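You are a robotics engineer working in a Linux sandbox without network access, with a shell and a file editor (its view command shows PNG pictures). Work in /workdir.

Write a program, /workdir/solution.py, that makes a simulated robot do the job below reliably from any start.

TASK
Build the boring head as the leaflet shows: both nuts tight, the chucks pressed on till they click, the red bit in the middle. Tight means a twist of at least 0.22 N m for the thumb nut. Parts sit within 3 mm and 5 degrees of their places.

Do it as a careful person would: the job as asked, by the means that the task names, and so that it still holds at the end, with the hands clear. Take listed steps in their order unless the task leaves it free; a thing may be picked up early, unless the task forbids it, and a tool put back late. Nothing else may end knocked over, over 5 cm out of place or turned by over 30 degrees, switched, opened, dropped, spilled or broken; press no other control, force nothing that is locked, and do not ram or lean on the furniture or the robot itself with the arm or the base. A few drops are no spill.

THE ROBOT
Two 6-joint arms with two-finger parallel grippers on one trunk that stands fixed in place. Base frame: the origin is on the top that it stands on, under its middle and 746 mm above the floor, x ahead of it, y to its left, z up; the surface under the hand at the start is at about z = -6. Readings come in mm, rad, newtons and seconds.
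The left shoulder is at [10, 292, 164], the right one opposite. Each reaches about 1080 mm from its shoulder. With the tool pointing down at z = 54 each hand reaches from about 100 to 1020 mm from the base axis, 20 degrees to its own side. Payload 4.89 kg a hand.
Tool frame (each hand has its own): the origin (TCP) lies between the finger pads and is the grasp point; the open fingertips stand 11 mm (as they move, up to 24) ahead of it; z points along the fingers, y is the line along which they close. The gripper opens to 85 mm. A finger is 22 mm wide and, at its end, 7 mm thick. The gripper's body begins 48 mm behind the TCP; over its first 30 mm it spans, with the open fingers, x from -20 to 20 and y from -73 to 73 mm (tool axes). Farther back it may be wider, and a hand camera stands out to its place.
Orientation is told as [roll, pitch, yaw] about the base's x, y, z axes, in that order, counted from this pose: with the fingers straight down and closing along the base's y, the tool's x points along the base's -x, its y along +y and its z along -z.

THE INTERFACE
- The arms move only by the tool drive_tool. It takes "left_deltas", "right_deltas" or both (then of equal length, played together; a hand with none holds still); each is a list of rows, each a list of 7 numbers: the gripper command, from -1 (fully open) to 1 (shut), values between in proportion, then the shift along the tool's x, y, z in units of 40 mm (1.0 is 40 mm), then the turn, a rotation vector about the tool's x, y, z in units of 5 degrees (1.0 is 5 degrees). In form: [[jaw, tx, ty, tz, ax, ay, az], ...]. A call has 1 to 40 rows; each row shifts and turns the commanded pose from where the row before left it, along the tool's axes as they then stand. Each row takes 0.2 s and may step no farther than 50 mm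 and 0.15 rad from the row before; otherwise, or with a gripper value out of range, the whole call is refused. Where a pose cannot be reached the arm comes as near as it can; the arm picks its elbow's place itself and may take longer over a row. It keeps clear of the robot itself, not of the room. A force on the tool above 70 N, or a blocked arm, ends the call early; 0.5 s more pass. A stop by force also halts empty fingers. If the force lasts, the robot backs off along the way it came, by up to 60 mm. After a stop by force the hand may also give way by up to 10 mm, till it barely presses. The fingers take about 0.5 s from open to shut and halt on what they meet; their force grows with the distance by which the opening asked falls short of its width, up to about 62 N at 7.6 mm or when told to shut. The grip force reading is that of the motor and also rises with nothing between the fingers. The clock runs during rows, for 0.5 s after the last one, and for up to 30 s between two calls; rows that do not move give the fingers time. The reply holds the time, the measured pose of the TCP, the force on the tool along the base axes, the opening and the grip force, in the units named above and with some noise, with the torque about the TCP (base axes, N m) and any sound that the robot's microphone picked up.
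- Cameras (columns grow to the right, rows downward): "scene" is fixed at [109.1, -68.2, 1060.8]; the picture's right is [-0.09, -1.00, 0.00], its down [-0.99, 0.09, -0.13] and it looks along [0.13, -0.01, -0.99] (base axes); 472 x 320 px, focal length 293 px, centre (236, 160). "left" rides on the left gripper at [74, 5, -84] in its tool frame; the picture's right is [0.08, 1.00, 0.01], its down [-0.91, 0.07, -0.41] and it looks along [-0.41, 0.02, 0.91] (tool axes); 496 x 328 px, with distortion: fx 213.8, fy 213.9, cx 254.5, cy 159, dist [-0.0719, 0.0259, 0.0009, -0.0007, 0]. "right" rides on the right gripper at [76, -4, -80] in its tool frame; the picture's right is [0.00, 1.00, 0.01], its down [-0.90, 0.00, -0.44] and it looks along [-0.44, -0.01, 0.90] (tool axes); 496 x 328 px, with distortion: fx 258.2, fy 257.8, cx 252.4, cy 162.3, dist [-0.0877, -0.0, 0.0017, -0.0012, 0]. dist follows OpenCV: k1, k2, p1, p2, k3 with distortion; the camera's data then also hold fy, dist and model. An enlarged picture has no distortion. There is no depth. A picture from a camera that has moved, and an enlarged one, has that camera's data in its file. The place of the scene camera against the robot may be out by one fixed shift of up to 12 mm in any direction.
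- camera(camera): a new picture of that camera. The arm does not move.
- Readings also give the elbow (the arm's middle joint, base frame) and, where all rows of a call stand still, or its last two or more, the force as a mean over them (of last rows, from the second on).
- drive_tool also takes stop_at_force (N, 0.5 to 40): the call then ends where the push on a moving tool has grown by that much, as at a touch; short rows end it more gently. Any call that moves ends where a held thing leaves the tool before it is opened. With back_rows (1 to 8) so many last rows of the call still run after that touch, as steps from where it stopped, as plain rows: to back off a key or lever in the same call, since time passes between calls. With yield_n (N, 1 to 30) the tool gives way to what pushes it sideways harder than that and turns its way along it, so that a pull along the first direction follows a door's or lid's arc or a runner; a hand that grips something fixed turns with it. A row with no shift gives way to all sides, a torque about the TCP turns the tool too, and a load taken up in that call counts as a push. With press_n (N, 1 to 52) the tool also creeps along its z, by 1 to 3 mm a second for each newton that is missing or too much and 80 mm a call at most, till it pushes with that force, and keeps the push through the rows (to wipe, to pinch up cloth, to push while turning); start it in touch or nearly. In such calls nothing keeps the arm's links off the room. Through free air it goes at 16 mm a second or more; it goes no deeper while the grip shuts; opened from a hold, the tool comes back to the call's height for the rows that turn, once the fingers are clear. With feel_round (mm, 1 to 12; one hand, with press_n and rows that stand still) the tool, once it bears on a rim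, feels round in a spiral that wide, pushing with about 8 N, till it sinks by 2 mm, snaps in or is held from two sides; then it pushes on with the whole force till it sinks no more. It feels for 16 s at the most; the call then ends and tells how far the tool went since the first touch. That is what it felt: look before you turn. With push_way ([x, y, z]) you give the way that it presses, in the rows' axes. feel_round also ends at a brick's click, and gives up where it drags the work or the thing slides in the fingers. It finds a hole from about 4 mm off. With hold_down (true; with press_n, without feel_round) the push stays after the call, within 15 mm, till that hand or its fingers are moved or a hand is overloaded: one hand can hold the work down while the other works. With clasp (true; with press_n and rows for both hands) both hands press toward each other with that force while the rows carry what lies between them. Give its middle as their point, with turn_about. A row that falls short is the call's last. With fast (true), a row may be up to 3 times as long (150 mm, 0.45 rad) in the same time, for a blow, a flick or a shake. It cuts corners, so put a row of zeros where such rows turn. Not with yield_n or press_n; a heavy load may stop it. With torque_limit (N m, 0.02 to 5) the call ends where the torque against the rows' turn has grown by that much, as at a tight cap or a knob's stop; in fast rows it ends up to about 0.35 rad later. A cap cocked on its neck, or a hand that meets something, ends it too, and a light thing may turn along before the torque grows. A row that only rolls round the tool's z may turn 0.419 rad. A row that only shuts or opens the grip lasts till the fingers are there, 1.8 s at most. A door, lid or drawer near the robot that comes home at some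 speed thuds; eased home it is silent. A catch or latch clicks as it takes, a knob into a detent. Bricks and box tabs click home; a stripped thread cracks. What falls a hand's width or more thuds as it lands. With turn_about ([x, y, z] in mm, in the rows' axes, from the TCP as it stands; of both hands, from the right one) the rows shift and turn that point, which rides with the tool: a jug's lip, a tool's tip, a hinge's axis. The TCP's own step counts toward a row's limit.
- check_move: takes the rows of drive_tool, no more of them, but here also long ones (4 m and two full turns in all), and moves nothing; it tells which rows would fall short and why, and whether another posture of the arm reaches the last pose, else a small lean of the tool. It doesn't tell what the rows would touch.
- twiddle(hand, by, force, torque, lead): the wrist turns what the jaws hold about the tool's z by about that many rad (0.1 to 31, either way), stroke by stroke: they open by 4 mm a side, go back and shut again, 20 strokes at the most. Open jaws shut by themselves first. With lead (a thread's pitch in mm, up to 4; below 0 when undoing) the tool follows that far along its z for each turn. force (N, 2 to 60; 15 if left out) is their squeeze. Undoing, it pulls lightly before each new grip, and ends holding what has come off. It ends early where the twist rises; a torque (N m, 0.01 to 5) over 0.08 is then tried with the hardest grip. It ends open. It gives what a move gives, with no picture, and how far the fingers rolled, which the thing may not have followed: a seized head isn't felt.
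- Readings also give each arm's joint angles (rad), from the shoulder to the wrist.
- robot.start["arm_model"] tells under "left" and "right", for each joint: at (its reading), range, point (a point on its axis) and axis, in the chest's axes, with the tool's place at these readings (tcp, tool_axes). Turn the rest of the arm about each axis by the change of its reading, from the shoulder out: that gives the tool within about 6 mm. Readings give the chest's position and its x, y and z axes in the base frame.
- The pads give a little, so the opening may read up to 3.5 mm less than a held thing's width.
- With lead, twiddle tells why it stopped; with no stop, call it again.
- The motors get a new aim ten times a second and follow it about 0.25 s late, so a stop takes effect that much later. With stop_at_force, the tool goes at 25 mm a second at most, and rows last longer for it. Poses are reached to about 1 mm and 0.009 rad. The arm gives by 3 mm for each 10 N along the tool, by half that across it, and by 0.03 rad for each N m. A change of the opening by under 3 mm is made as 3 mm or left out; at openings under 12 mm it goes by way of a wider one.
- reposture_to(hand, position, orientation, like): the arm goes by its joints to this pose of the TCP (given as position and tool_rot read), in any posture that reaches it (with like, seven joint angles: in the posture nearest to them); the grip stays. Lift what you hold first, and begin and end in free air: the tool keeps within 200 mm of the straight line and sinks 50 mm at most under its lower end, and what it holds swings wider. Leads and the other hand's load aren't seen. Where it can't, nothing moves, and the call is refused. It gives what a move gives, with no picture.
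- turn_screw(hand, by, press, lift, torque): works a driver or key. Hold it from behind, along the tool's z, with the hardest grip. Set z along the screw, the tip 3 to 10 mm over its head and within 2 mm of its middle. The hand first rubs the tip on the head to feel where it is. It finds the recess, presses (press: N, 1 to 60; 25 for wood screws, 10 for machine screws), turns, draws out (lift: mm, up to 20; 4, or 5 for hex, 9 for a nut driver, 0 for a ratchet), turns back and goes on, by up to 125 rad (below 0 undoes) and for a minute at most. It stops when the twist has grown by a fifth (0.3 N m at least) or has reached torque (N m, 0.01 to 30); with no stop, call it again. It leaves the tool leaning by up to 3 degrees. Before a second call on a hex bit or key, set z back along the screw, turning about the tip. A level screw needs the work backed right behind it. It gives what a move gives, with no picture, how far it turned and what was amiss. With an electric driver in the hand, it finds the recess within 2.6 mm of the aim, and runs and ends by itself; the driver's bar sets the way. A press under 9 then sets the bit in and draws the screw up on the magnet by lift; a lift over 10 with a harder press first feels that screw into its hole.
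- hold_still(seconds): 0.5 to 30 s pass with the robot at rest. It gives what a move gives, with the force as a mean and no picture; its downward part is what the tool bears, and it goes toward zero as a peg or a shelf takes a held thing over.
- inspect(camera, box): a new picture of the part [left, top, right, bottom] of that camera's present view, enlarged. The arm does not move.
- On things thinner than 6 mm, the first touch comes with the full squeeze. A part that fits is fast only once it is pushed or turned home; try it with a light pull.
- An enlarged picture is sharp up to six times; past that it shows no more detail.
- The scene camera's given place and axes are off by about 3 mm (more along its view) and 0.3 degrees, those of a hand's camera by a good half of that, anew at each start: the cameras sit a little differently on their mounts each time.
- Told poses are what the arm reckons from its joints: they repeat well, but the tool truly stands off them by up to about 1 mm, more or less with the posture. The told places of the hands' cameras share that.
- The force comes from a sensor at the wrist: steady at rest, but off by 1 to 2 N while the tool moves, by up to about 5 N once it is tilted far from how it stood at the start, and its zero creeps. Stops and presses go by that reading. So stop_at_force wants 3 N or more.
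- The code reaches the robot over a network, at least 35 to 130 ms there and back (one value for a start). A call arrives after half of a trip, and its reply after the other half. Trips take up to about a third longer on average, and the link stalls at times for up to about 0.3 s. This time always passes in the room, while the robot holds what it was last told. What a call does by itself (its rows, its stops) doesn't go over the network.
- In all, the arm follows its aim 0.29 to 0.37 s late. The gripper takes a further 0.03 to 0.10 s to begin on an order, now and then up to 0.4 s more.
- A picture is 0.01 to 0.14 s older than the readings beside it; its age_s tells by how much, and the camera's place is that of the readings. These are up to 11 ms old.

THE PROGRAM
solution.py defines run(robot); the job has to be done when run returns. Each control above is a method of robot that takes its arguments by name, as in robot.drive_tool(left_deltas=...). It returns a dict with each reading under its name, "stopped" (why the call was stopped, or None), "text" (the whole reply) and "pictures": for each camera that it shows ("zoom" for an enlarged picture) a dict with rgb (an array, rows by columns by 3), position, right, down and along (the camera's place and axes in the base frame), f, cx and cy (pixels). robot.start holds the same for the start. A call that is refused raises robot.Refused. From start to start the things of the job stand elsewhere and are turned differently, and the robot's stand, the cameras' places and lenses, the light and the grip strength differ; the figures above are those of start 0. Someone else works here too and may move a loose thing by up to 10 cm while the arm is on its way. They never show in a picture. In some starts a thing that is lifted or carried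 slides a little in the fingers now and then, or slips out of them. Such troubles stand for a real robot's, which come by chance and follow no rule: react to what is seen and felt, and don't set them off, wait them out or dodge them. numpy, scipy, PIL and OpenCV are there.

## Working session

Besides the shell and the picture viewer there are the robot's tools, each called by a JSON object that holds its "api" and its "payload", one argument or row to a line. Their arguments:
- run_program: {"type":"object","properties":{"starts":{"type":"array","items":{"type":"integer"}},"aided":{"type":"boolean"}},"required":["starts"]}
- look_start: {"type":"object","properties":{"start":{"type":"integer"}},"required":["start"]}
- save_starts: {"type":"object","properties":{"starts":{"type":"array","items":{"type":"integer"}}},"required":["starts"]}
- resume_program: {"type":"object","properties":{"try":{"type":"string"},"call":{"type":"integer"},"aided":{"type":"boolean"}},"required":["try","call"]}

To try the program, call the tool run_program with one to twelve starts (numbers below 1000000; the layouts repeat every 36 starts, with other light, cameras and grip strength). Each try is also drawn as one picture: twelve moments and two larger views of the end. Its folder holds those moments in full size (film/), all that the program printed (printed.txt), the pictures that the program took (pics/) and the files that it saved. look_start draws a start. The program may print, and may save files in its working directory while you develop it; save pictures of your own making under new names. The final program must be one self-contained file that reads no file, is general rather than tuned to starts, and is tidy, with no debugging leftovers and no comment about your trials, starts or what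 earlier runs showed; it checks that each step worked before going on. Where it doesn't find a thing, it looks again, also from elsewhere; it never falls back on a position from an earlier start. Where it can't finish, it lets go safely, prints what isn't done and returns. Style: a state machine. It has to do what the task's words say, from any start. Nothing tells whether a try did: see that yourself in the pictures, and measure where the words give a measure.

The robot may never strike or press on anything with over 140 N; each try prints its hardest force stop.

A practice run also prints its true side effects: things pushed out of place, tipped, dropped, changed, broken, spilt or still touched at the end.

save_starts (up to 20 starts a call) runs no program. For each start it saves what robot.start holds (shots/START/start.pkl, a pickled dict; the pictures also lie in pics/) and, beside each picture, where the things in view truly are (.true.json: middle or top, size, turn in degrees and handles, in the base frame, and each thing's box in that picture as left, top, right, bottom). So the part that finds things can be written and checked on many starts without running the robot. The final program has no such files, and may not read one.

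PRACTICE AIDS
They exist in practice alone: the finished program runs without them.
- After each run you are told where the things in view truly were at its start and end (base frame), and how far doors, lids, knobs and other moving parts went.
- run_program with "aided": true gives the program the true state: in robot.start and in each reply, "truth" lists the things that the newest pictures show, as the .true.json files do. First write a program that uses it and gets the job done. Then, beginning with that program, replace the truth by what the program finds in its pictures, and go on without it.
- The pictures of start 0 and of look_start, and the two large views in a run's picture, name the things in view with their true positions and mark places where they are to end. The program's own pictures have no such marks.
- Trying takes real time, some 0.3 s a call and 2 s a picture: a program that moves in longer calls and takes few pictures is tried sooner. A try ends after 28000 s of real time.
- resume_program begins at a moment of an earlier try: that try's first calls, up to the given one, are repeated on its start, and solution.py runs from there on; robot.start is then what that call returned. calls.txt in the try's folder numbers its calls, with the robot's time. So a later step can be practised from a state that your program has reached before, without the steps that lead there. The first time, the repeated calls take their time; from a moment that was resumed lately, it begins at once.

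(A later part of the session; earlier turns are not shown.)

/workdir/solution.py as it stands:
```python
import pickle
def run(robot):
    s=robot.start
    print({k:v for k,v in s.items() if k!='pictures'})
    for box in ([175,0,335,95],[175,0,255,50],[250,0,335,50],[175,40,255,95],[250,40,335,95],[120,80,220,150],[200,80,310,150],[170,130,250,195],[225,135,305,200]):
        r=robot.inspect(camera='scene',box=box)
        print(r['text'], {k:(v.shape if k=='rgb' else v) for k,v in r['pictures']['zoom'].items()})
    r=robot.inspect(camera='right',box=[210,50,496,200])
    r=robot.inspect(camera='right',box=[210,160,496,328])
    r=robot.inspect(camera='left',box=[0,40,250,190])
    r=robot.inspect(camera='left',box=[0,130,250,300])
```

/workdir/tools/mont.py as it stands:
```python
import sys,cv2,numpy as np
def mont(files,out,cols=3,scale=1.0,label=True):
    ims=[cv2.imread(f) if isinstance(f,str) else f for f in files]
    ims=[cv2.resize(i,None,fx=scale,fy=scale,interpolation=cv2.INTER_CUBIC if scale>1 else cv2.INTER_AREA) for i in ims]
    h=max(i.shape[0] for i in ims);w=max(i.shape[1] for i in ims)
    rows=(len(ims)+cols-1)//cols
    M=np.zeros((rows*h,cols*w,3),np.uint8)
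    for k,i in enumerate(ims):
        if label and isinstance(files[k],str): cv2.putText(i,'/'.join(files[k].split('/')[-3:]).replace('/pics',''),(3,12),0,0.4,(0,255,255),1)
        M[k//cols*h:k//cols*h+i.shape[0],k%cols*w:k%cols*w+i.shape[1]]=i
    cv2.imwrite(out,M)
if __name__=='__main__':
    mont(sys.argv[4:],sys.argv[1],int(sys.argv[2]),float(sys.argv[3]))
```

View /workdir/out/a.png

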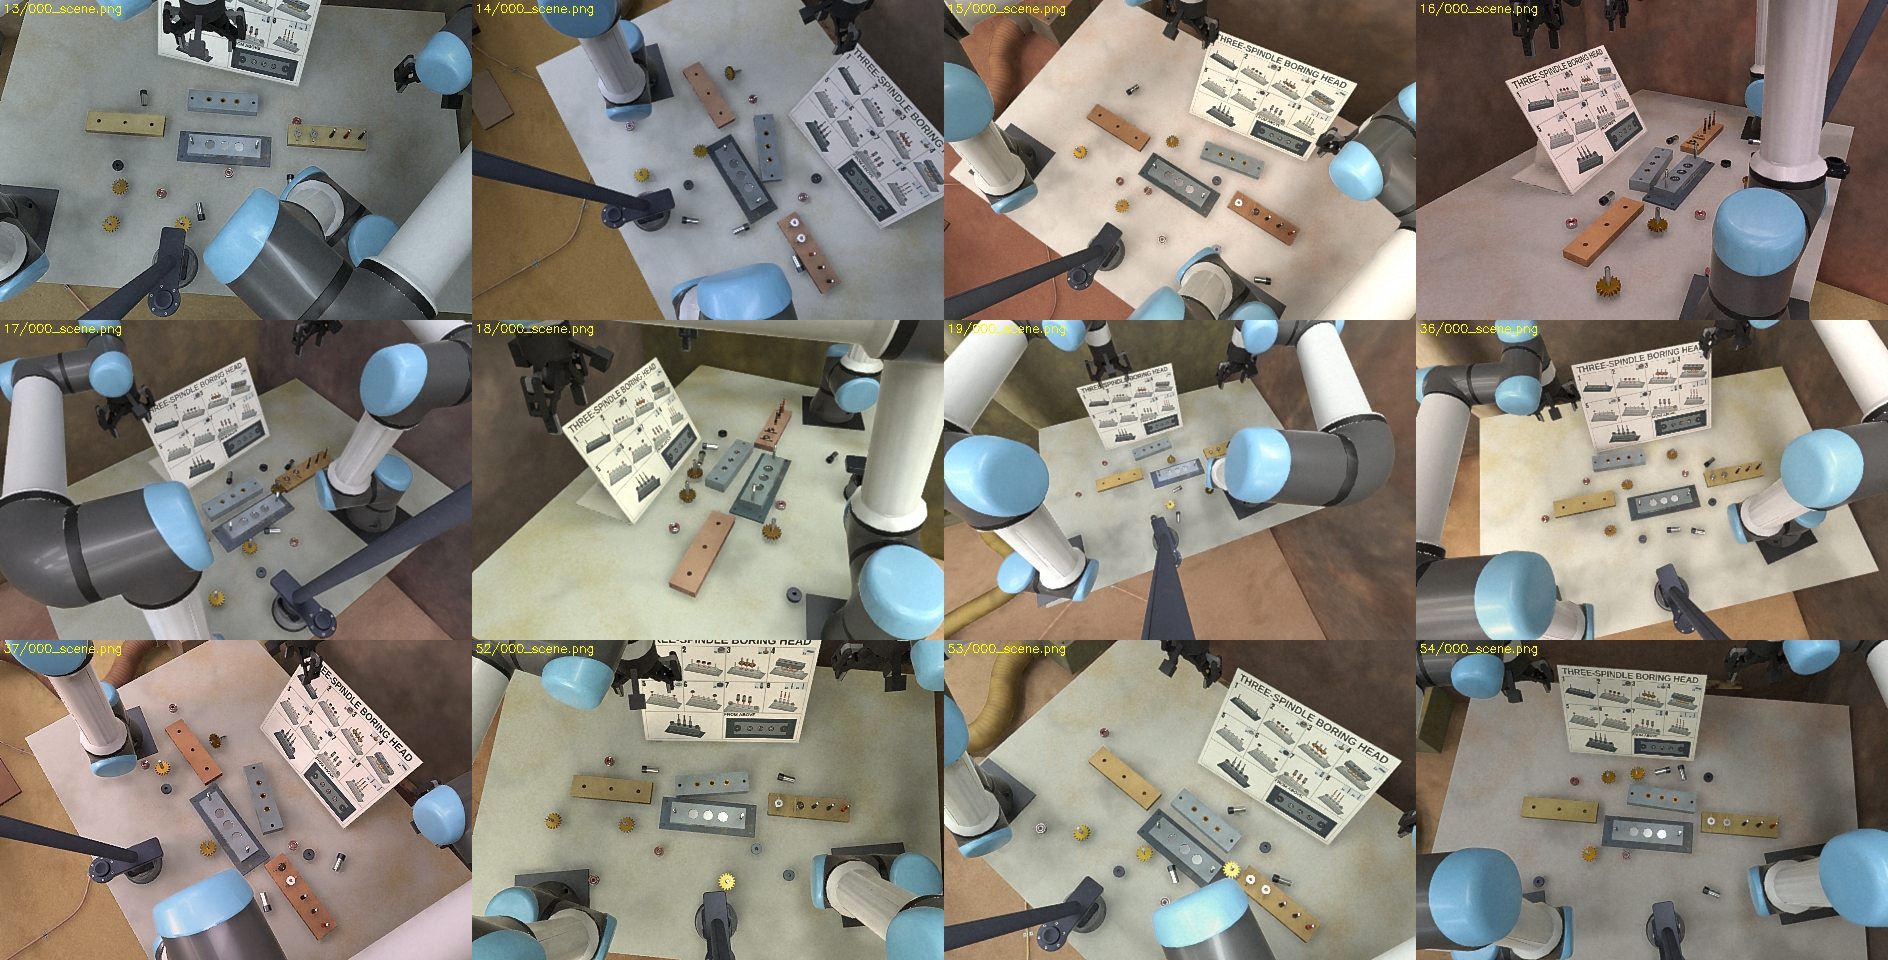

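```bash
cd /workdir; mkdir -p exp; cat > exp/lib0.py <<'E'
import time, pickle
import numpy as np, cv2
from scipy.spatial.transform import Rotation as Rot
np.set_printoptions(precision=2,suppress=True,linewidth=200)
R0=np.diag([-1.,1,-1])
def rz(a): return Rot.from_rotvec([0,0,a]).as_matrix()
def ry(a): return Rot.from_rotvec([0,a,0]).as_matrix()
def rx(a): return Rot.from_rotvec([a,0,0]).as_matrix()
def down(yaw,pitch=0): return rz(np.radians(yaw))@ry(np.radians(pitch))@R0
class Arm:
    def __init__(s,robot,hand):
        s.robot=robot;s.hand=hand;s.note(robot.start);s.jaw=1-2*min(85,s.open)/85
        if hand in robot.start['pictures']: p=robot.start['pictures'][hand]
        else: p=robot.camera(camera=hand)['pictures'][hand]
        s.cp=s.R.T@(p['position']-s.p); s.cR=s.R.T@np.array([p['right'],p['down'],p['along']]).T; s.K=p
    def note(s,r):
        h=s.hand;s.r=r
        s.p=np.array(r[h+'_position']);s.R=Rot.from_euler('xyz',r[h+'_tool_rot']).as_matrix()@R0
        s.F=np.array(r[h+'_ft_force']);s.T=np.array(r[h+'_ft_torque']);s.open=r[h+'_opening'];s.q=np.array(r[h+'_joint angles'])
        return r
    def rows(s,p,R,step=45,ang=.14):
        rv=Rot.from_matrix(s.R.T@R).as_rotvec()
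        n=int(max(1,np.ceil(np.linalg.norm(p-s.p)/step),np.ceil(np.linalg.norm(rv)/ang)))
        return [[s.jaw,*((s.R@Rot.from_rotvec(rv*i/n).as_matrix()).T@(p-s.p)/n/40),*(rv/n/np.radians(5))] for i in range(n)]
    def drive(s,rows,**k):
        rows=[[float(v) for v in r] for r in rows]
        for i in range(0,len(rows),40):
            r=s.note(s.robot.drive_tool(**{s.hand+'_deltas':rows[i:i+40]},**k))
        return r
    def go(s,p=None,R=None,w=None,step=45,ang=.14,v=True,**k):
        p=s.p if p is None else np.array(p,float);R=s.R if R is None else R
        if w is not None:s.jaw=1-2*w/85
        r=s.drive(s.rows(p,R,step,ang),**k)
        if v: s.show(f'go err {s.p-p} {np.degrees(Rot.from_matrix(R@s.R.T).as_rotvec())}')
        return r
    def show(s,m):
        r=s.r
        ex=[l for l in r['text'].split('\n') if not l.startswith(('left_','right_','chest','time_s'))]
        print(f"{r['time_s']:.1f} {s.hand[0]} {m} p{s.p} F{s.F} T{s.T} o{s.open} g{r[s.hand+'_grip_force']}",r['stopped'] or '',ex or '')
    def grip(s,w):
        s.jaw=1-2*w/85; s.drive([[s.jaw,0,0,0,0,0,0]]); s.show(f'grip {w}')
    def pic(s):
        return s.robot.camera(camera=s.hand)['pictures'][s.hand]
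    def zoom(s,P,rad):
        c=s.cR.T@(s.R.T@(np.array(P)-s.p)-s.cp);K=s.K
        x,y=c[:2]/c[2];r2=x*x+y*y;d=1+K['dist'][0]*r2+K['dist'][1]*r2*r2
        u,v=K['cx']+K['f']*x*d,K['cy']+K['f']*y*d;h=max(27.4,rad/c[2]*K['f']);w=h*496/328
        box=[int(max(0,u-w)),int(max(0,v-h)),int(min(496,u+w)),int(min(328,v+h))]
        return s.robot.inspect(camera=s.hand,box=box)['pictures']['zoom']
    def look(s,P,R,dist,**k):
        s.go(np.array(P)-R@(s.cp+s.cR[:,2]*dist),R,**k)
E
cat > exp/e1.py <<'E'
def run(robot):
    L=Arm(robot,'left');R=Arm(robot,'right')
    print(L.K.keys())
    t=time.time()
    r=L.go([380,250,330],down(0,24));print(time.time()-t,r.keys(),r['pictures'].keys());print(r['text'])
    t=time.time();r=robot.camera(camera='left');print(time.time()-t,r.keys(),r['text'])
    t=time.time();r=robot.inspect(camera='left',box=[100,100,200,166]);print(time.time()-t,r.keys(),r['text'])
    R.go([380,-250,330],down(0,24));R.pic()
    L.go(L.p+[0,0,0]);L.go(L.p+[0,0,0.5]);L.go(L.p+[0.3,0,0]);L.go([380,250,330]);L.go([380,250,330])
    t=time.time();r=robot.check_move(left_deltas=[[-1,(380-6)/40,0,0,0,0,0]]);print(time.time()-t,r)
    L.go([300,200,250],down(0))
    for P in([6,266,20],[34,184,40],[89,-36,20],[98,-7,50],[106,295,20],[31,119,20],[76,37,20],[4,107,50]):
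        r=robot.check_move(left_deltas=[[float(v) for v in x] for x in L.rows(np.array(P),L.R,step=60)]);print(P,r['text'])
    # post
    L.look([0,0,200],down(-140,-40),400);L.pic()
    L.look([0,0,200],down(-110,-30),400);L.pic()
    L.go([300,200,300],down(0))
    # other gripper
    R.go([380,-120,200],down(90))
    L.go([380,120,230],down(-90,-66));L.pic();L.zoom(R.p+[0,0,60],110)
    R.grip(20);L.zoom(R.p+[0,0,30],70)
    R.grip(0);L.zoom(R.p+[0,0,30],70)
    R.grip(50);L.zoom(R.p+[0,0,30],70)
    R.go([380,-120,200],down(0),w=20);L.pic();L.zoom(R.p+[0,0,60],110)
    L.go([350,350,300],down(0))
    R.go([450,-420,60],down(0),w=85)
    for w in(85,70,55,40,25,10,0):
        R.grip(w);R.go([450,-420,-5],stop_at_force=4);R.note(robot.hold_still(seconds=.5));R.show('still');R.go([450,-420,30])
E
cat exp/lib0.py exp/e1.py > solution.py
```

```text
(no output)
```

{"api": "run_program", "payload": {
  "starts": [0]
}}

```text
start 0: the program ran to its end; ended at 78 s after 68 calls; force stops 0; side effects: none; picture: runs/004_start0/film.png
truly, at the start (base frame, mm): ball bearing middle [461.0, 129.0, -1.0], turned -87.0 degrees; geared spindle middle [256.0, 110.0, 24.0], turned 139.0 degrees; ball bearing middle [353.0, -212.0, -1.0], turned 156.0 degrees; geared spindle middle [388.0, -1.0, 24.0], turned -2.0 degrees; ball bearing middle [383.0, 301.0, -1.0], turned -122.0 degrees; geared spindle middle [437.0, -196.0, 24.0], turned 36.0 degrees; gear cover middle [490.0, -6.0, 8.0], turned 77.0 degrees; quick chuck middle [143.0, -160.0, 3.0], turned -123.0 degrees; quick chuck middle [180.0, -86.0, 3.0], turned -108.0 degrees; quick chuck middle [359.0, -312.0, 3.0], turned -71.0 degrees; thumb nut middle [190.0, 21.0, 1.0], turned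 -137.0 degrees; thumb nut middle [217.0, -252.0, 1.0], turned -1.0 degrees; head leaflet middle [625.0, -177.0, 137.0], turned -99.0 degrees
truly, at the end (base frame, mm): ball bearing middle [461.0, 129.0, -1.0], turned -87.0 degrees; geared spindle middle [256.0, 110.0, 24.0], turned 139.0 degrees; ball bearing middle [353.0, -212.0, -1.0], turned 156.0 degrees; geared spindle middle [388.0, -1.0, 24.0], turned -2.0 degrees; ball bearing middle [383.0, 301.0, -1.0], turned -122.0 degrees; geared spindle middle [437.0, -196.0, 24.0], turned 36.0 degrees; black dowel bit middle [280.0, -379.0, 31.0], turned -100.0 degrees; gear cover middle [490.0, -6.0, 8.0], turned 77.0 degrees; thick washer middle [297.0, -291.0, 21.0], turned -100.0 degrees; thick washer middle [289.0, -333.0, 21.0], turned -100.0 degrees; quick chuck middle [143.0, -160.0, 3.0], turned -123.0 degrees; quick chuck middle [180.0, -86.0, 3.0], turned -108.0 degrees; quick chuck middle [359.0, -312.0, 3.0], turned -71.0 degrees; thumb nut middle [190.0, 21.0, 1.0], turned -137.0 degrees; thumb nut middle [217.0, -252.0, 1.0], turned -1.0 degrees; head leaflet middle [625.0, -177.0, 137.0], turned -99.0 degrees
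changed by as much as was asked; the commanded pose now lies on the row's line, as far along as the tool got ["right joints allow a turn about the tool's z of: [3.316, -2.618]", "stopped in row 1 (right hand): the force on the tool changed by as much as was asked; the commanded pose now lies on the row's line, as far along as the tool got"]
67.4 r still p[ 449.6 -420.    17.3] F[0.1 0.  0.9] T[0.01 0.   0.02] o25.2 g0.1  
68.4 r go err [ 0.6  0.  -0.4] [0. 0. 0.] p[ 450.6 -420.    29.6] F[-0.4 -0.1 -0.3] T[ 0.03 -0.06  0.01] o25.2 g0.1  ["right joints allow a turn about the tool's z of: [3.316, -2.618]"]
69.5 r grip 10 p[ 450.7 -419.8   29.7] F[-0.4 -0.2 -0.2] T[ 0.04 -0.04  0.  ] o10.4 g0.1  ["right joints allow a turn about the tool's z of: [3.316, -2.618]"]
71.1 r go err [-0.1  0.  22.5] [ 0.   -0.11 -0.06] p[ 449.9 -420.    17.5] F[ 0.  -0.1  1.6] T[0.03 0.03 0.02] o10.4 g0.1 stopped in row 1 (right hand): the force on the tool changed by as much as was asked; the commanded pose now lies on the row's line, as far along as the tool got ["right joints allow a turn about the tool's z of: [3.316, -2.618]", "stopped in row 1 (right hand): the force on the tool changed by as much as was asked; the commanded pose now lies on the row's line, as far along as the tool got"]
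72.2 r still p[ 449.9 -420.    17.5] F[ 0.  -0.1  0.6] T[0.03 0.04 0.02] o10.4 g0.0  
73.2 r go err [0.2 0.1 0. ] [0. 0. 0.] p[ 450.2 -419.9   30. ] F[ 0.   0.1 -0.2] T[-0.01  0.    0.01] o10.4 g0.2  ["right joints allow a turn about the tool's z of: [3.316, -2.618]"]
74.4 r grip 0 p[ 450.2 -419.9   30. ] F[-0.1  0.2 -0.2] T[-0.04 -0.01  0.01] o0.0 g44.6  ["right joints allow a turn about the tool's z of: [3.316, -2.618]"]
76.0 r go err [ 0.4 -0.1 22.3] [0. 0. 0.] p[ 450.4 -420.1   17.3] F[ 0.5 -0.1  1.1] T[ 0.01 -0.02  0.02] o0.0 g45.0 stopped in row 1 (right hand): the force on the tool changed by as much as was asked; the commanded pose now lies on the row's line, as far along as the tool got ["right joints allow a turn about the tool's z of: [3.316, -2.618]", "stopped in row 1 (right hand): the force on the tool changed by as much as was asked; the commanded pose now lies on the row's line, as far along as the tool got"]
77.1 r still p[ 450.3 -420.1   17.3] F[ 0.1 -0.1  0.6] T[ 0.02 -0.03  0.02] o0.0 g44.7  
78.1 r go err [0.4 0.3 0.1] [0. 0. 0.] p[ 450.4 -419.7   30.1] F[-0.2  0.  -0.3] T[-0.01 -0.01 -0.01] o0.0 g44.1  ["right joints allow a turn about the tool's z of: [3.316, -2.618]"]
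```

```bash
cd /workdir; d=$(ls -d runs/* | tail -1); cat $d/printed.txt | cut -c1-420; ls $d/pics/*.png
```

```text
dict_keys(['position', 'right', 'down', 'along', 'f', 'cx', 'cy', 'fy', 'dist', 'model', 'age_s', 'rgb'])
1.9 l go err [-0.5  0.  -0.5] [ 0.21  0.22 -0.15] p[379.5 250.  329.5] F[ 0.4 -1.   0.8] T[ 0.17 -0.01 -0.11] o85.2 g0.1  ["left joints allow a turn about the tool's z of: [3.142, -2.967]"]
1.196376085281372 dict_keys(['stopped', 'text', 'time_s', 'left_position', 'left_tool_rot', 'left_ft_force', 'left_ft_torque', 'left_opening', 'left_grip_force', 'left_joint angles', 'left_elbow', 'right_position', 'right_tool_rot', 'right_ft_force', 'right_ft_torque', 'right_opening', 'right_grip_force', 'right_joint angles', 'right_elbow', "left joints allow a turn about the tool's z of", 'chest position', 'chest a
time_s: 1.9
left_position: [379.5, 250.0, 329.5]
left_tool_rot: [-0.004, 0.415, 0.001]
left_ft_force: [0.4, -1.0, 0.8]
left_ft_torque: [0.17, -0.01, -0.11]
left_opening: 85.2
left_grip_force: 0.1
left_joint angles: [0.082, -0.126, 0.0, 1.682, 1.141, 1.534, 0.077]
left_elbow: [5.9, 417.0, 586.2]
right_position: [537.2, -371.7, 320.4]
right_tool_rot: [0.0, 0.0, 0.0]
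right_ft_force: [-0.1, -0.1, 0.0]
right_ft_torque: [0.02, 0.0, 0.0]
right_opening: 85.2
right_grip_force: 0.0
right_joint angles: [-0.183, -0.072, 0.0, 1.709, 1.637, 1.569, -0.182]
right_elbow: [30.9, -408.0, 587.9]
left joints allow a turn about the tool's z of: [3.142, -2.967]
chest position: [-0.0, -0.0, 164.0]
chest axes: [[1.0, 0.0001, 0.0], [-0.0001, 1.0, 0.0], [0.0, 0.0, 1.0]]
0.5088422298431396 dict_keys(['stopped', 'text', 'taken', 'pictures']) taken
0.3984084129333496 dict_keys(['stopped', 'text', '4.71 times; it has an f, cx and cy of its own', 'pictures']) 4.71 times; it has an f, cx and cy of its own
4.0 r go err [0.3 0.1 0.3] [ 0.21  0.28 -0.09] p[ 380.3 -249.9  330.3] F[-0.8 -1.1  0.3] T[ 0.13 -0.12 -0.04] o85.2 g0.0  ["right joints allow a turn about the tool's z of: [2.967, -3.142]"]
5.0 l go err [ 0.3 -0.1  0.1] [-0.21 -0.23  0.04] p[379.8 249.9 329.6] F[ 0.4 -1.1  0.9] T[ 0.18 -0.01 -0.12] o85.2 g0.0  ["left joints allow a turn about the tool's z of: [3.142, -2.967]"]
6.0 l go err [ 0.  -0.1  0.3] [0. 0. 0.] p[379.8 249.8 330.4] F[ 0.2 -0.5  0.6] T[ 0.1  -0.01 -0.08] o85.2 g0.0  ["left joints allow a turn about the tool's z of: [3.142, -2.967]"]
7.0 l go err [-0.3  0.   0. ] [0. 0. 0.] p[379.8 249.8 330.4] F[ 0.1 -0.5  0.8] T[ 0.1  -0.04 -0.09] o85.2 g0.1  ["left joints allow a turn about the tool's z of: [3.142, -2.967]"]
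8.0 l go err [-0.2 -0.2  0.4] [0. 0. 0.] p[379.8 249.8 330.4] F[ 0.3 -0.6  0.8] T[ 0.11  0.   -0.09] o85.2 g0.1  ["left joints allow a turn about the tool's z of: [3.142, -2.967]"]
8.9 l go err [ 1.  -0.3 -0.5] [0. 0. 0.] p[381.  249.7 329.5] F[-0.5 -0.7  0.9] T[ 0.12 -0.12 -0.1 ] o85.2 g0.1  ["left joints allow a turn about the tool's z of: [3.142, -2.967]"]
0.12053990364074707 {'stopped': None, 'text': 'every row is in reach', 'every row is in reach': '', 'pictures': {}}
10.4 l go err [-0.5  1.3  0.5] [ 0.11 -0.23 -0.11] p[299.5 201.3 250.5] F[0.1 0.6 0.4] T[-0.08  0.03 -0.01] o85.2 g0.0  ["left joints allow a turn about the tool's z of: [3.316, -2.618]"]
[6, 266, 20] left hand would fall short: row 4, 5, 6, 7 (row 4: the arm would meet the robot's body; short by 18.0 mm and 0.0 rad; no clear posture reaches the last pose from here; it does with the tool turned by [0.524, 0.0, 0.0] rad about the base axes)
[34, 184, 40] left hand would fall short: row 6 (row 6: the arm would meet the robot's body; short by 8.0 mm and 0.0 rad; no clear posture reaches the last pose from here; it does with the tool turned by [-0.262, 0.0, 0.0] rad about the base axes)
[89, -36, 20] left hand would fall short: row 7 (row 7: the arm would meet the robot's body; short by 31.0 mm and 0.0 rad; another posture of the arm reaches the last pose)
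[98, -7, 50] left hand would fall short: row 6 (row 6: the arm would meet the robot's body; short by 9.0 mm and 0.0 rad; no clear posture reaches the last pose from here; it does with the tool turned by [-0.192, 0.192, 0.0] rad about the base axes)
[106, 295, 20] left hand would fall short: row 4, 5, 6 (row 4: the arm would meet the robot's body; short by 34.0 mm and 0.0 rad; no clear posture reaches the last pose from here)
[31, 119, 20] every row is in reach
[76, 37, 20] every row is in reach
[4, 107, 50] every row is in reach
15.7 l go err [-1.54 -0.19 -0.68] [-0.25  0.02  0.06] p[180.3 169.2 359.8] F[ 1.2 -0.7  0.6] T[ 0.12  0.06 -0.19] o85.2 g0.0  ["left joints allow a turn about the tool's z of: [0.524, -5.411]"]
17.5 l go err [24.14 -7.79 -8.64] [ 1.54 -1.13  6.17] p[ 86.1 200.1 392.5] F[ 0.3 -0.2  0.7] T[ 0.05  0.   -0.06] o85.2 g0.1  ["left hand out of reach, approached as far as the arm can: row 4 (row 4: the arm can't take that pose from this posture; short by 26.0 mm and 0.105 rad)", "left joints allow a turn about the tool's z of: [0.349, -0.175]"]
21.4 l go err [0.5 0.3 0.3] [-0.11  0.29 -0.11] p[300.5 200.3 300.3] F[-0.9  0.2 -0.5] T[-0.03 -0.14 -0.01] o85.2 g0.1  ["left joints allow a turn about the tool's z of: [3.316, -2.618]"]
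24.6 r go err [-0.1  0.9  0.3] [-0.29 -0.17  0.27] p[ 379.9 -119.1  200.3] F[-0.3 -0.5  0.3] T[ 0.08 -0.05  0.01] o85.2 g0.1  ["right joints allow a turn about the tool's z of: [4.189, -1.92]"]
28.2 l go err [0.1 0.2 0. ] [ 0.41 -0.32 -0.06] p[380.1 120.2 230. ] F[1.5 1.2 1.4] T[ 0.04  0.03 -0.22] o85.2 g0.0  ["left joints allow a turn about the tool's z of: [1.047, -5.061]"]
29.8 r grip 20 p[ 380.1 -119.3  200.4] F[ 0.2 -0.5  0.1] T[0.09 0.02 0.01] o20.0 g0.1  ["right joints allow a turn about the tool's z of: [4.189, -1.92]"]
31.1 r grip 0 p[ 380.2 -119.3  200.4] F[-0.1 -0.4  0.5] T[ 0.09 -0.02  0.01] o0.0 g47.3  ["right joints allow a turn about the tool's z of: [4.189, -1.92]"]
32.6 r grip 50 p[ 380.1 -119.3  200.4] F[-0.1 -0.4  0.5] T[ 0.07 -0.03  0.02] o50.4 g0.0  ["right joints allow a turn about the tool's z of: [4.189, -1.92]"]
35.9 r go err [-0.2  0.1  0. ] [0.11 0.11 0.  ] p[ 379.8 -119.9  200. ] F[0.2 0.  0. ] T[0.01 0.04 0.01] o20.4 g0.1  ["right joints allow a turn about the tool's z of: [2.618, -3.491]"]
39.7 l go err [-0.3 -0.4  1.1] [-0.17  0.11 -0.11] p[349.7 349.6 301.1] F[-0.2 -0.1 -0.5] T[ 0.02 -0.04 -0.01] o85.2 g0.0  ["left joints allow a turn about the tool's z of: [2.793, -3.142]"]
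42.0 r go err [ 0.1 -0.6  0.1] [-0.17 -0.   -0.11] p[ 450.1 -420.6   60.1] F[ 0.2 -0.2  0. ] T[0.03 0.02 0.01] o85.2 g0.1  ["right joints allow a turn about the tool's z of: [3.316, -2.618]"]
43.0 r grip 85 p[ 450.  -420.5   60.1] F[0.2 0.  0.2] T[0.   0.03 0.  ] o85.2 g0.0  ["right joints allow a turn about the tool's z of: [3.316, -2.618]"]
46.4 r go err [-0.4 -0.4  9.2] [ 0.   -0.11  0.  ] p[ 449.6 -420.4    4.2] F[ 0.2 -0.4  0.8] T[ 0.07 -0.02  0.  ] o85.2 g0.5 stopped in row 2 (right hand): the force on the tool changed by as much as was asked; the commanded pose now lies on the row's line, as far along as the tool got ["right joints allow a turn about the tool's z of: [3.316, -2.618]", "stopped in row 2 (right hand): the force on the tool changed by
47.5 r still p[ 449.5 -420.4    4.2] F[ 0.  -0.3  0. ] T[0.05 0.03 0.03] o85.2 g0.0  
48.4 r go err [ 0.3  0.5 -0.1] [-0.    0.11 -0.  ] p[ 450.3 -419.5   29.9] F[-0.2 -0.1 -0.4] T[ 0.02 -0.02  0.01] o85.2 g0.1  ["right joints allow a turn about the tool's z of: [3.316, -2.618]"]
49.6 r grip 70 p[ 450.3 -419.5   29.9] F[-0.1 -0.1 -0.1] T[ 0.02 -0.02  0.  ] o70.4 g0.0  ["right joints allow a turn about the tool's z of: [3.316, -2.618]"]
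51.5 r go err [ 0.5 -0.3 14.5] [ 0.    0.   -0.06] p[ 450.5 -420.3    9.5] F[-0.1  0.   1.5] T[ 0.03 -0.01  0.01] o70.4 g0.1 stopped in row 1 (right hand): the force on the tool changed by as much as was asked; the commanded pose now lies on the row's line, as far along as the tool got ["right joints allow a turn about the tool's z of: [3.316, -2.618]", "stopped in row 1 (right hand): the force on the tool changed by
52.6 r still p[ 450.5 -420.3    9.5] F[ 0.2 -0.3  1. ] T[ 0.03 -0.03  0.01] o70.4 g0.3  
53.6 r go err [-0.6  0.   0. ] [-0.    0.11 -0.  ] p[ 449.4 -420.    30. ] F[ 0.  -0.1 -0.3] T[0.02 0.01 0.  ] o70.4 g0.2  ["right joints allow a turn about the tool's z of: [3.316, -2.618]"]
54.8 r grip 55 p[ 449.4 -420.1   30. ] F[ 0.1 -0.2 -0.4] T[ 0.03  0.01 -0.01] o55.2 g0.0  ["right joints allow a turn about the tool's z of: [3.316, -2.618]"]
56.5 r go err [-0.8  0.  18.4] [ 0.   -0.23  0.  ] p[ 449.2 -420.    13.4] F[ 0.1 -0.5  1.7] T[ 0.08 -0.02  0.01] o55.2 g0.2 stopped in row 1 (right hand): the force on the tool changed by as much as was asked; the commanded pose now lies on the row's line, as far along as the tool got ["right joints allow a turn about the tool's z of: [3.316, -2.618]", "stopped in row 1 (right hand): the force on the tool changed by
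57.6 r still p[ 449.2 -420.1   13.4] F[ 0.4 -0.5  1. ] T[0.07 0.02 0.02] o55.2 g0.3  
58.6 r go err [ 0.7  0.9 -0.3] [-0.    0.   -0.06] p[ 450.7 -419.1   29.7] F[-0.2 -0.1 -0.1] T[ 0.   -0.02  0.  ] o55.2 g0.0  ["right joints allow a turn about the tool's z of: [3.316, -2.618]"]
59.8 r grip 40 p[ 450.7 -419.2   29.7] F[ 0.  -0.2 -0.1] T[0.02 0.   0.  ] o40.4 g0.1  ["right joints allow a turn about the tool's z of: [3.316, -2.618]"]
61.4 r go err [ 0.5 -0.3 20.8] [ 0.   -0.11  0.  ] p[ 450.5 -420.3   15.8] F[ 0.2 -0.5  1.3] T[ 0.07 -0.01  0.01] o40.4 g0.1 stopped in row 1 (right hand): the force on the tool changed by as much as was asked; the commanded pose now lies on the row's line, as far along as the tool got ["right joints allow a turn about the tool's z of: [3.316, -2.618]", "stopped in row 1 (right hand): the force on the tool changed by
62.5 r still p[ 450.5 -420.3   15.8] F[ 0.1 -0.2  0.5] T[0.04 0.02 0.02] o40.4 g0.0  
63.5 r go err [-0.4  0.1 -0.4] [-0.    0.   -0.06] p[ 449.6 -419.9   29.6] F[-0.2  0.1 -0.2] T[ 0.   -0.01  0.03] o40.4 g0.1  ["right joints allow a turn about the tool's z of: [3.316, -2.618]"]
64.7 r grip 25 p[ 449.6 -419.9   29.6] F[-0.1 -0.2 -0.4] T[0.03 0.   0.02] o25.2 g0.1  ["right joints allow a turn about the tool's z of: [3.316, -2.618]"]
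66.3 r go err [-0.4  0.  22.3] [ 0.   -0.11  0.  ] p[ 449.6 -420.    17.3] F[ 0.  -0.1  1.4] T[0.02 0.   0.03] o25.2 g0.0 stopped in row 1 (right hand): the force on the tool changed by as much as was asked; the commanded pose now lies on the row's line, as far along as the tool got ["right joints allow a turn about the tool's z of: [3.316, -2.618]", "stopped in row 1 (right hand): the force on the tool changed by as
67.4 r still p[ 449.6 -420.    17.3] F[0.1 0.  0.9] T[0.01 0.   0.02] o25.2 g0.1  
68.4 r go err [ 0.6  0.  -0.4] [0. 0. 0.] p[ 450.6 -420.    29.6] F[-0.4 -0.1 -0.3] T[ 0.03 -0.06  0.01] o25.2 g0.1  ["right joints allow a turn about the tool's z of: [3.316, -2.618]"]
69.5 r grip 10 p[ 450.7 -419.8   29.7] F[-0.4 -0.2 -0.2] T[ 0.04 -0.04  0.  ] o10.4 g0.1  ["right joints allow a turn about the tool's z of: [3.316, -2.618]"]
71.1 r go err [-0.1  0.  22.5] [ 0.   -0.11 -0.06] p[ 449.9 -420.    17.5] F[ 0.  -0.1  1.6] T[0.03 0.03 0.02] o10.4 g0.1 stopped in row 1 (right hand): the force on the tool changed by as much as was asked; the commanded pose now lies on the row's line, as far along as the tool got ["right joints allow a turn about the tool's z of: [3.316, -2.618]", "stopped in row 1 (right hand): the force on the tool changed by as
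72.2 r still p[ 449.9 -420.    17.5] F[ 0.  -0.1  0.6] T[0.03 0.04 0.02] o10.4 g0.0  
73.2 r go err [0.2 0.1 0. ] [0. 0. 0.] p[ 450.2 -419.9   30. ] F[ 0.   0.1 -0.2] T[-0.01  0.    0.01] o10.4 g0.2  ["right joints allow a turn about the tool's z of: [3.316, -2.618]"]
74.4 r grip 0 p[ 450.2 -419.9   30. ] F[-0.1  0.2 -0.2] T[-0.04 -0.01  0.01] o0.0 g44.6  ["right joints allow a turn about the tool's z of: [3.316, -2.618]"]
76.0 r go err [ 0.4 -0.1 22.3] [0. 0. 0.] p[ 450.4 -420.1   17.3] F[ 0.5 -0.1  1.1] T[ 0.01 -0.02  0.02] o0.0 g45.0 stopped in row 1 (right hand): the force on the tool changed by as much as was asked; the commanded pose now lies on the row's line, as far along as the tool got ["right joints allow a turn about the tool's z of: [3.316, -2.618]", "stopped in row 1 (right hand): the force on the tool changed by as much 
77.1 r still p[ 450.3 -420.1   17.3] F[ 0.1 -0.1  0.6] T[ 0.02 -0.03  0.02] o0.0 g44.7  
78.1 r go err [0.4 0.3 0.1] [0. 0. 0.] p[ 450.4 -419.7   30.1] F[-0.2  0.  -0.3] T[-0.01 -0.01 -0.01] o0.0 g44.1  ["right joints allow a turn about the tool's z of: [3.316, -2.618]"]
runs/004_start0/pics/000_left.png
runs/004_start0/pics/000_right.png
runs/004_start0/pics/000_scene.png
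runs/004_start0/pics/002_left.png
runs/004_start0/pics/003_zoom.png
runs/004_start0/pics/005_right.png
runs/004_start0/pics/025_left.png
runs/004_start0/pics/027_left.png
runs/004_start0/pics/033_left.png
runs/004_start0/pics/034_zoom.png
runs/004_start0/pics/036_zoom.png
runs/004_start0/pics/038_zoom.png
runs/004_start0/pics/040_zoom.png
runs/004_start0/pics/043_left.png
runs/004_start0/pics/044_zoom.png
```

```bash
cd /workdir; P=runs/004_start0/pics; python3 tools/mont.py out/a.png 4 1 $P/00[2-9]*.png $P/0[1-9]*.png
```

```text
(no output)
```

View /workdir/out/a.png

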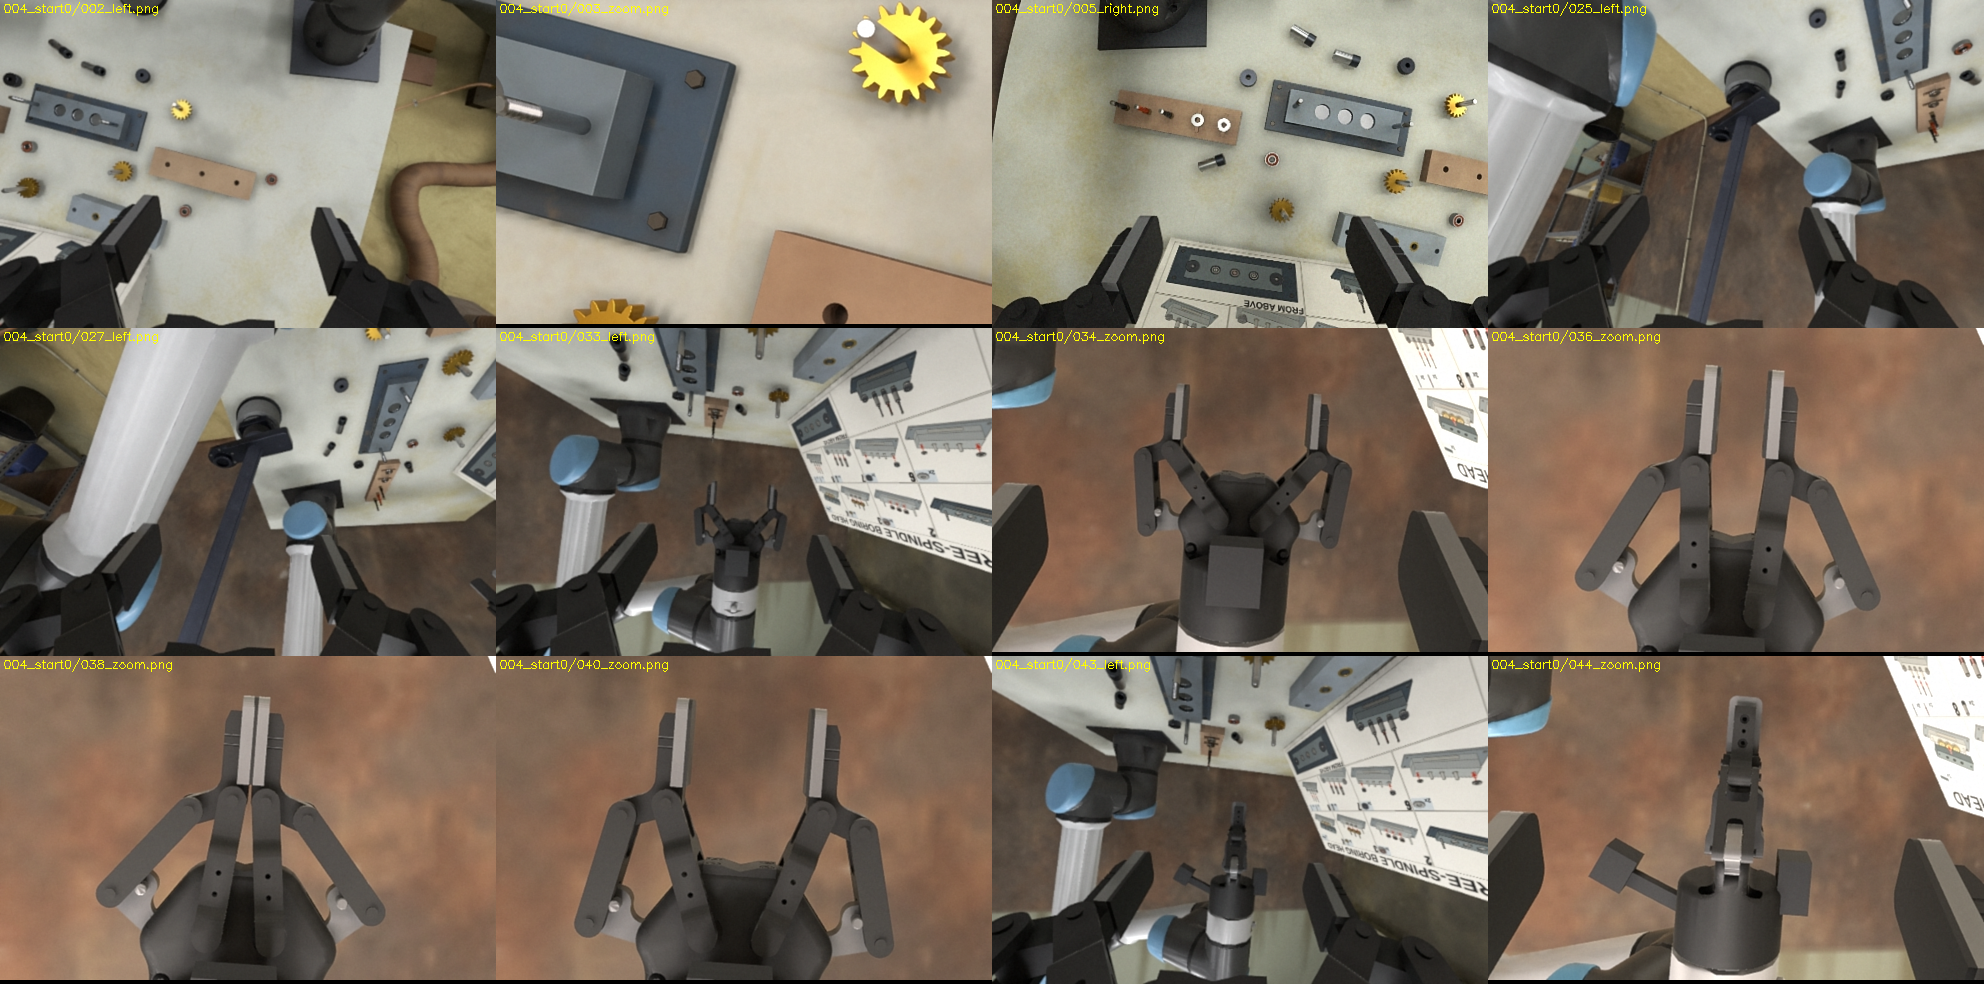

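```bash
cd /workdir; python3 - <<'E'
s=open('exp/lib0.py').read()
s=s.replace("('left_','right_','chest','time_s'))]","('left_','right_','chest','time_s','left joints','right joints')) and l!=r['stopped']]").replace("r['stopped'] or '',ex or ''","(r['stopped'] or '')[:200].replace('the force on the tool changed by as much as was asked; the commanded pose now lies on the row','TOUCH'),ex or ''")
s+='''
def quiet():
    print('\\n'*3000)
'''
open('exp/lib0.py','w').write(s)
E
cat > exp/e2.py <<'E'
def run(robot):
    L=Arm(robot,'left');R=Arm(robot,'right')
    log=[]
    def shot(A,name,P,rad):
        z=A.zoom(P,rad); log.append(dict(name=name,hand=A.hand,pic=z,p=A.p,R=A.R,q=A.q,open=A.open,cp=A.cp,cR=A.cR))
    L.go([380,350,330],down(0))
    R.go([380,-250,330],down(0))
    H=[278,-90,15]
    for yaw in(0,60,120,-60,-120):
        R.look(H,down(yaw,10),230);shot(R,'housing',H,110)
    R.look(H,down(0,24),170);shot(R,'housing_top',H,40);shot(R,'housing_top',[265,-172,15],30)
    R.look(H,down(0,-35),200);shot(R,'housing_side',H,40);shot(R,'housing_side',[265,-172,30],45)
    for n,P,rad in(('bearing',[353,-212,0],20),('nut',[217,-252,2],22),('chuck',[180,-86,3],26),('spindle',[388,-1,22],40),('washer',[293,-312,20],32),('bits',[273,-416,30],55)):
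        for yaw,pitch in ((0,24),(0,-10),(-70,-10) if n in('washer','bits') else (70,-10),(0,-40)):
            if n=='chuck' and pitch==-40: yaw=70
            R.go(R.p+[0,0,30],v=False)
            R.look(P,down(yaw,pitch),220 if pitch>-30 else 270);shot(R,n,P,rad)
            if n=='washer':shot(R,'rack',[280,-365,15],90)
    R.go([380,-250,200],down(0))
    for w in(85,50,25,10):
        R.grip(w);shot(R,'fingers',R.p+[0,0,-5],w*.35+22)
    R.go([380,-400,300],down(0))
    for yaw,pitch in((0,24),(0,-20),(-70,-10)):
        L.look([360,160,10],down(yaw,pitch),230);shot(L,'stand',[360,160,10],90)
    L.look([180,-86,3],down(-108,-35),280);shot(L,'chuck',[180,-86,3],26)
    L.go([380,100,200],down(0))
    for yaw,pitch in((0,10),(0,-30),(-60,-10)):
        L.look([490,-6,10],down(yaw,pitch),260);shot(L,'cover',[490,-6,10],80)
    pickle.dump(log,open('log.pkl','wb'))
    L.go([380,250,200],down(0))
    for d in [0.2]*8+[-0.2]*8:
        L.drive([[-1,-d/40,d/40,0,0,0,0]]);L.show(str(d))
    quiet()
E
cat exp/lib0.py exp/e2.py > solution.py
```

```text
(no output)
```

{"api": "run_program", "payload": {
  "starts": [0,36,72],
  "aided": true
}}

```text
start 0: the program ran to its end; ended at 138 s after 136 calls; force stops 0; side effects: none; picture: runs/005_start0/film.png
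truly, at the start (base frame, mm): ball bearing middle [461.0, 129.0, -1.0], turned -87.0 degrees; geared spindle middle [256.0, 110.0, 24.0], turned 139.0 degrees; ball bearing middle [353.0, -212.0, -1.0], turned 156.0 degrees; geared spindle middle [388.0, -1.0, 24.0], turned -2.0 degrees; ball bearing middle [383.0, 301.0, -1.0], turned -122.0 degrees; geared spindle middle [437.0, -196.0, 24.0], turned 36.0 degrees; gear cover middle [490.0, -6.0, 8.0], turned 77.0 degrees; quick chuck middle [143.0, -160.0, 3.0], turned -123.0 degrees; quick chuck middle [180.0, -86.0, 3.0], turned -108.0 degrees; quick chuck middle [359.0, -312.0, 3.0], turned -71.0 degrees; thumb nut middle [190.0, 21.0, 1.0], turned -137.0 degrees; thumb nut middle [217.0, -252.0, 1.0], turned -1.0 degrees; head leaflet middle [625.0, -177.0, 137.0], turned -99.0 degrees
truly, at the end (base frame, mm): ball bearing middle [461.0, 129.0, -1.0], turned -87.0 degrees; geared spindle middle [256.0, 110.0, 24.0], turned 139.0 degrees; ball bearing middle [353.0, -212.0, -1.0], turned 156.0 degrees; geared spindle middle [388.0, -1.0, 24.0], turned -2.0 degrees; ball bearing middle [383.0, 301.0, -1.0], turned -122.0 degrees; geared spindle middle [437.0, -196.0, 24.0], turned 36.0 degrees; black dowel bit middle [280.0, -379.0, 31.0], turned -100.0 degrees; red dowel bit middle [274.0, -417.0, 31.0], turned -100.0 degrees; black dowel bit middle [267.0, -454.0, 31.0], turned -100.0 degrees; gear cover middle [490.0, -6.0, 8.0], turned 77.0 degrees; thick washer middle [297.0, -291.0, 21.0], turned -100.0 degrees; thick washer middle [289.0, -333.0, 21.0], turned -100.0 degrees; quick chuck middle [143.0, -160.0, 3.0], turned -123.0 degrees; quick chuck middle [180.0, -86.0, 3.0], turned -108.0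 degrees; quick chuck middle [359.0, -312.0, 3.0], turned -71.0 degrees; thumb nut middle [190.0, 21.0, 1.0], turned -137.0 degrees

start 36: the program ran to its end; ended at 124 s after 136 calls; force stops 0; side effects: none; picture: runs/005_start36/film.png
truly, at the start (base frame, mm): ball bearing middle [461.0, 129.0, -1.0], turned -87.0 degrees; geared spindle middle [256.0, 110.0, 24.0], turned 139.0 degrees; ball bearing middle [353.0, -212.0, -1.0], turned 156.0 degrees; geared spindle middle [388.0, -1.0, 24.0], turned -2.0 degrees; ball bearing middle [383.0, 301.0, -1.0], turned -122.0 degrees; geared spindle middle [437.0, -196.0, 24.0], turned 36.0 degrees; gear cover middle [490.0, -6.0, 8.0], turned 77.0 degrees; quick chuck middle [143.0, -160.0, 3.0], turned -123.0 degrees; quick chuck middle [180.0, -86.0, 3.0], turned -108.0 degrees; quick chuck middle [359.0, -312.0, 3.0], turned -71.0 degrees; thumb nut middle [190.0, 21.0, 1.0], turned -137.0 degrees; thumb nut middle [217.0, -252.0, 1.0], turned -1.0 degrees; head leaflet middle [625.0, -177.0, 137.0], turned -99.0 degrees
truly, at the end (base frame, mm): ball bearing middle [461.0, 129.0, -1.0], turned -87.0 degrees; geared spindle middle [256.0, 110.0, 24.0], turned 139.0 degrees; ball bearing middle [353.0, -212.0, -1.0], turned 156.0 degrees; geared spindle middle [388.0, -1.0, 24.0], turned -2.0 degrees; ball bearing middle [383.0, 301.0, -1.0], turned -122.0 degrees; geared spindle middle [437.0, -196.0, 24.0], turned 36.0 degrees; black dowel bit middle [280.0, -379.0, 31.0], turned -100.0 degrees; red dowel bit middle [274.0, -417.0, 31.0], turned -100.0 degrees; black dowel bit middle [267.0, -454.0, 31.0], turned -100.0 degrees; gear cover middle [490.0, -6.0, 8.0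], turned 77.0 degrees; thick washer middle [297.0, -291.0, 21.0], turned -100.0 degrees; thick washer middle [289.0, -333.0, 21.0], turned -100.0 degrees; quick chuck middle [143.0, -160.0, 3.0], turned -123.0 degrees; quick chuck middle [180.0, -86.0, 3.0], turned -108.0 degrees; quick chuck middle [359.0, -312.0, 3.0], turned -71.0 degrees; thumb nut middle [190.0, 21.0, 1.0], turned -137.0 degrees

start 72: the program ran to its end; ended at 133 s after 136 calls; force stops 0; side effects: none; picture: runs/005_start72/film.png
truly, at the start (base frame, mm): ball bearing middle [461.0, 129.0, -1.0], turned -87.0 degrees; geared spindle middle [256.0, 110.0, 24.0], turned 139.0 degrees; ball bearing middle [353.0, -212.0, -1.0], turned 156.0 degrees; geared spindle middle [388.0, -1.0, 24.0], turned -2.0 degrees; ball bearing middle [383.0, 301.0, -1.0], turned -122.0 degrees; geared spindle middle [437.0, -196.0, 24.0], turned 36.0 degrees; gear cover middle [490.0, -6.0, 8.0], turned 77.0 degrees; quick chuck middle [143.0, -160.0, 3.0], turned -123.0 degrees; quick chuck middle [180.0, -86.0, 3.0], turned -108.0 degrees; quick chuck middle [359.0, -312.0, 3.0], turned -71.0 degrees; thumb nut middle [190.0, 21.0, 1.0], turned -137.0 degrees; thumb nut middle [217.0, -252.0, 1.0], turned -1.0 degrees; head leaflet middle [625.0, -177.0, 137.0], turned -99.0 degrees
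truly, at the end (base frame, mm): ball bearing middle [461.0, 129.0, -1.0], turned -87.0 degrees; geared spindle middle [256.0, 110.0, 24.0], turned 139.0 degrees; ball bearing middle [353.0, -212.0, -1.0], turned 156.0 degrees; geared spindle middle [388.0, -1.0, 24.0], turned -2.0 degrees; ball bearing middle [383.0, 301.0, -1.0], turned -122.0 degrees; geared spindle middle [437.0, -196.0, 24.0], turned 36.0 degrees; black dowel bit middle [280.0, -379.0, 31.0], turned -100.0 degrees; red dowel bit middle [274.0, -417.0, 31.0], turned -100.0 degrees; black dowel bit middle [267.0, -454.0, 31.0], turned -100.0 degrees; gear cover middle [490.0, -6.0, 8.0], turned 77.0 degrees; thick washer middle [297.0, -291.0, 21.0], turned -100.0 degrees; thick washer middle [289.0, -333.0, 21.0], turned -100.0 degrees; quick chuck middle [143.0, -160.0, 3.0], turned -123.0 degrees; quick chuck middle [180.0, -86.0, 3.0], turned -108.0 degrees; quick chuck middle [359.0, -312.0, 3.0], turned -71.0 degrees; thumb nut middle [190.0, 21.0, 1.0], turned -137.0 degrees
```

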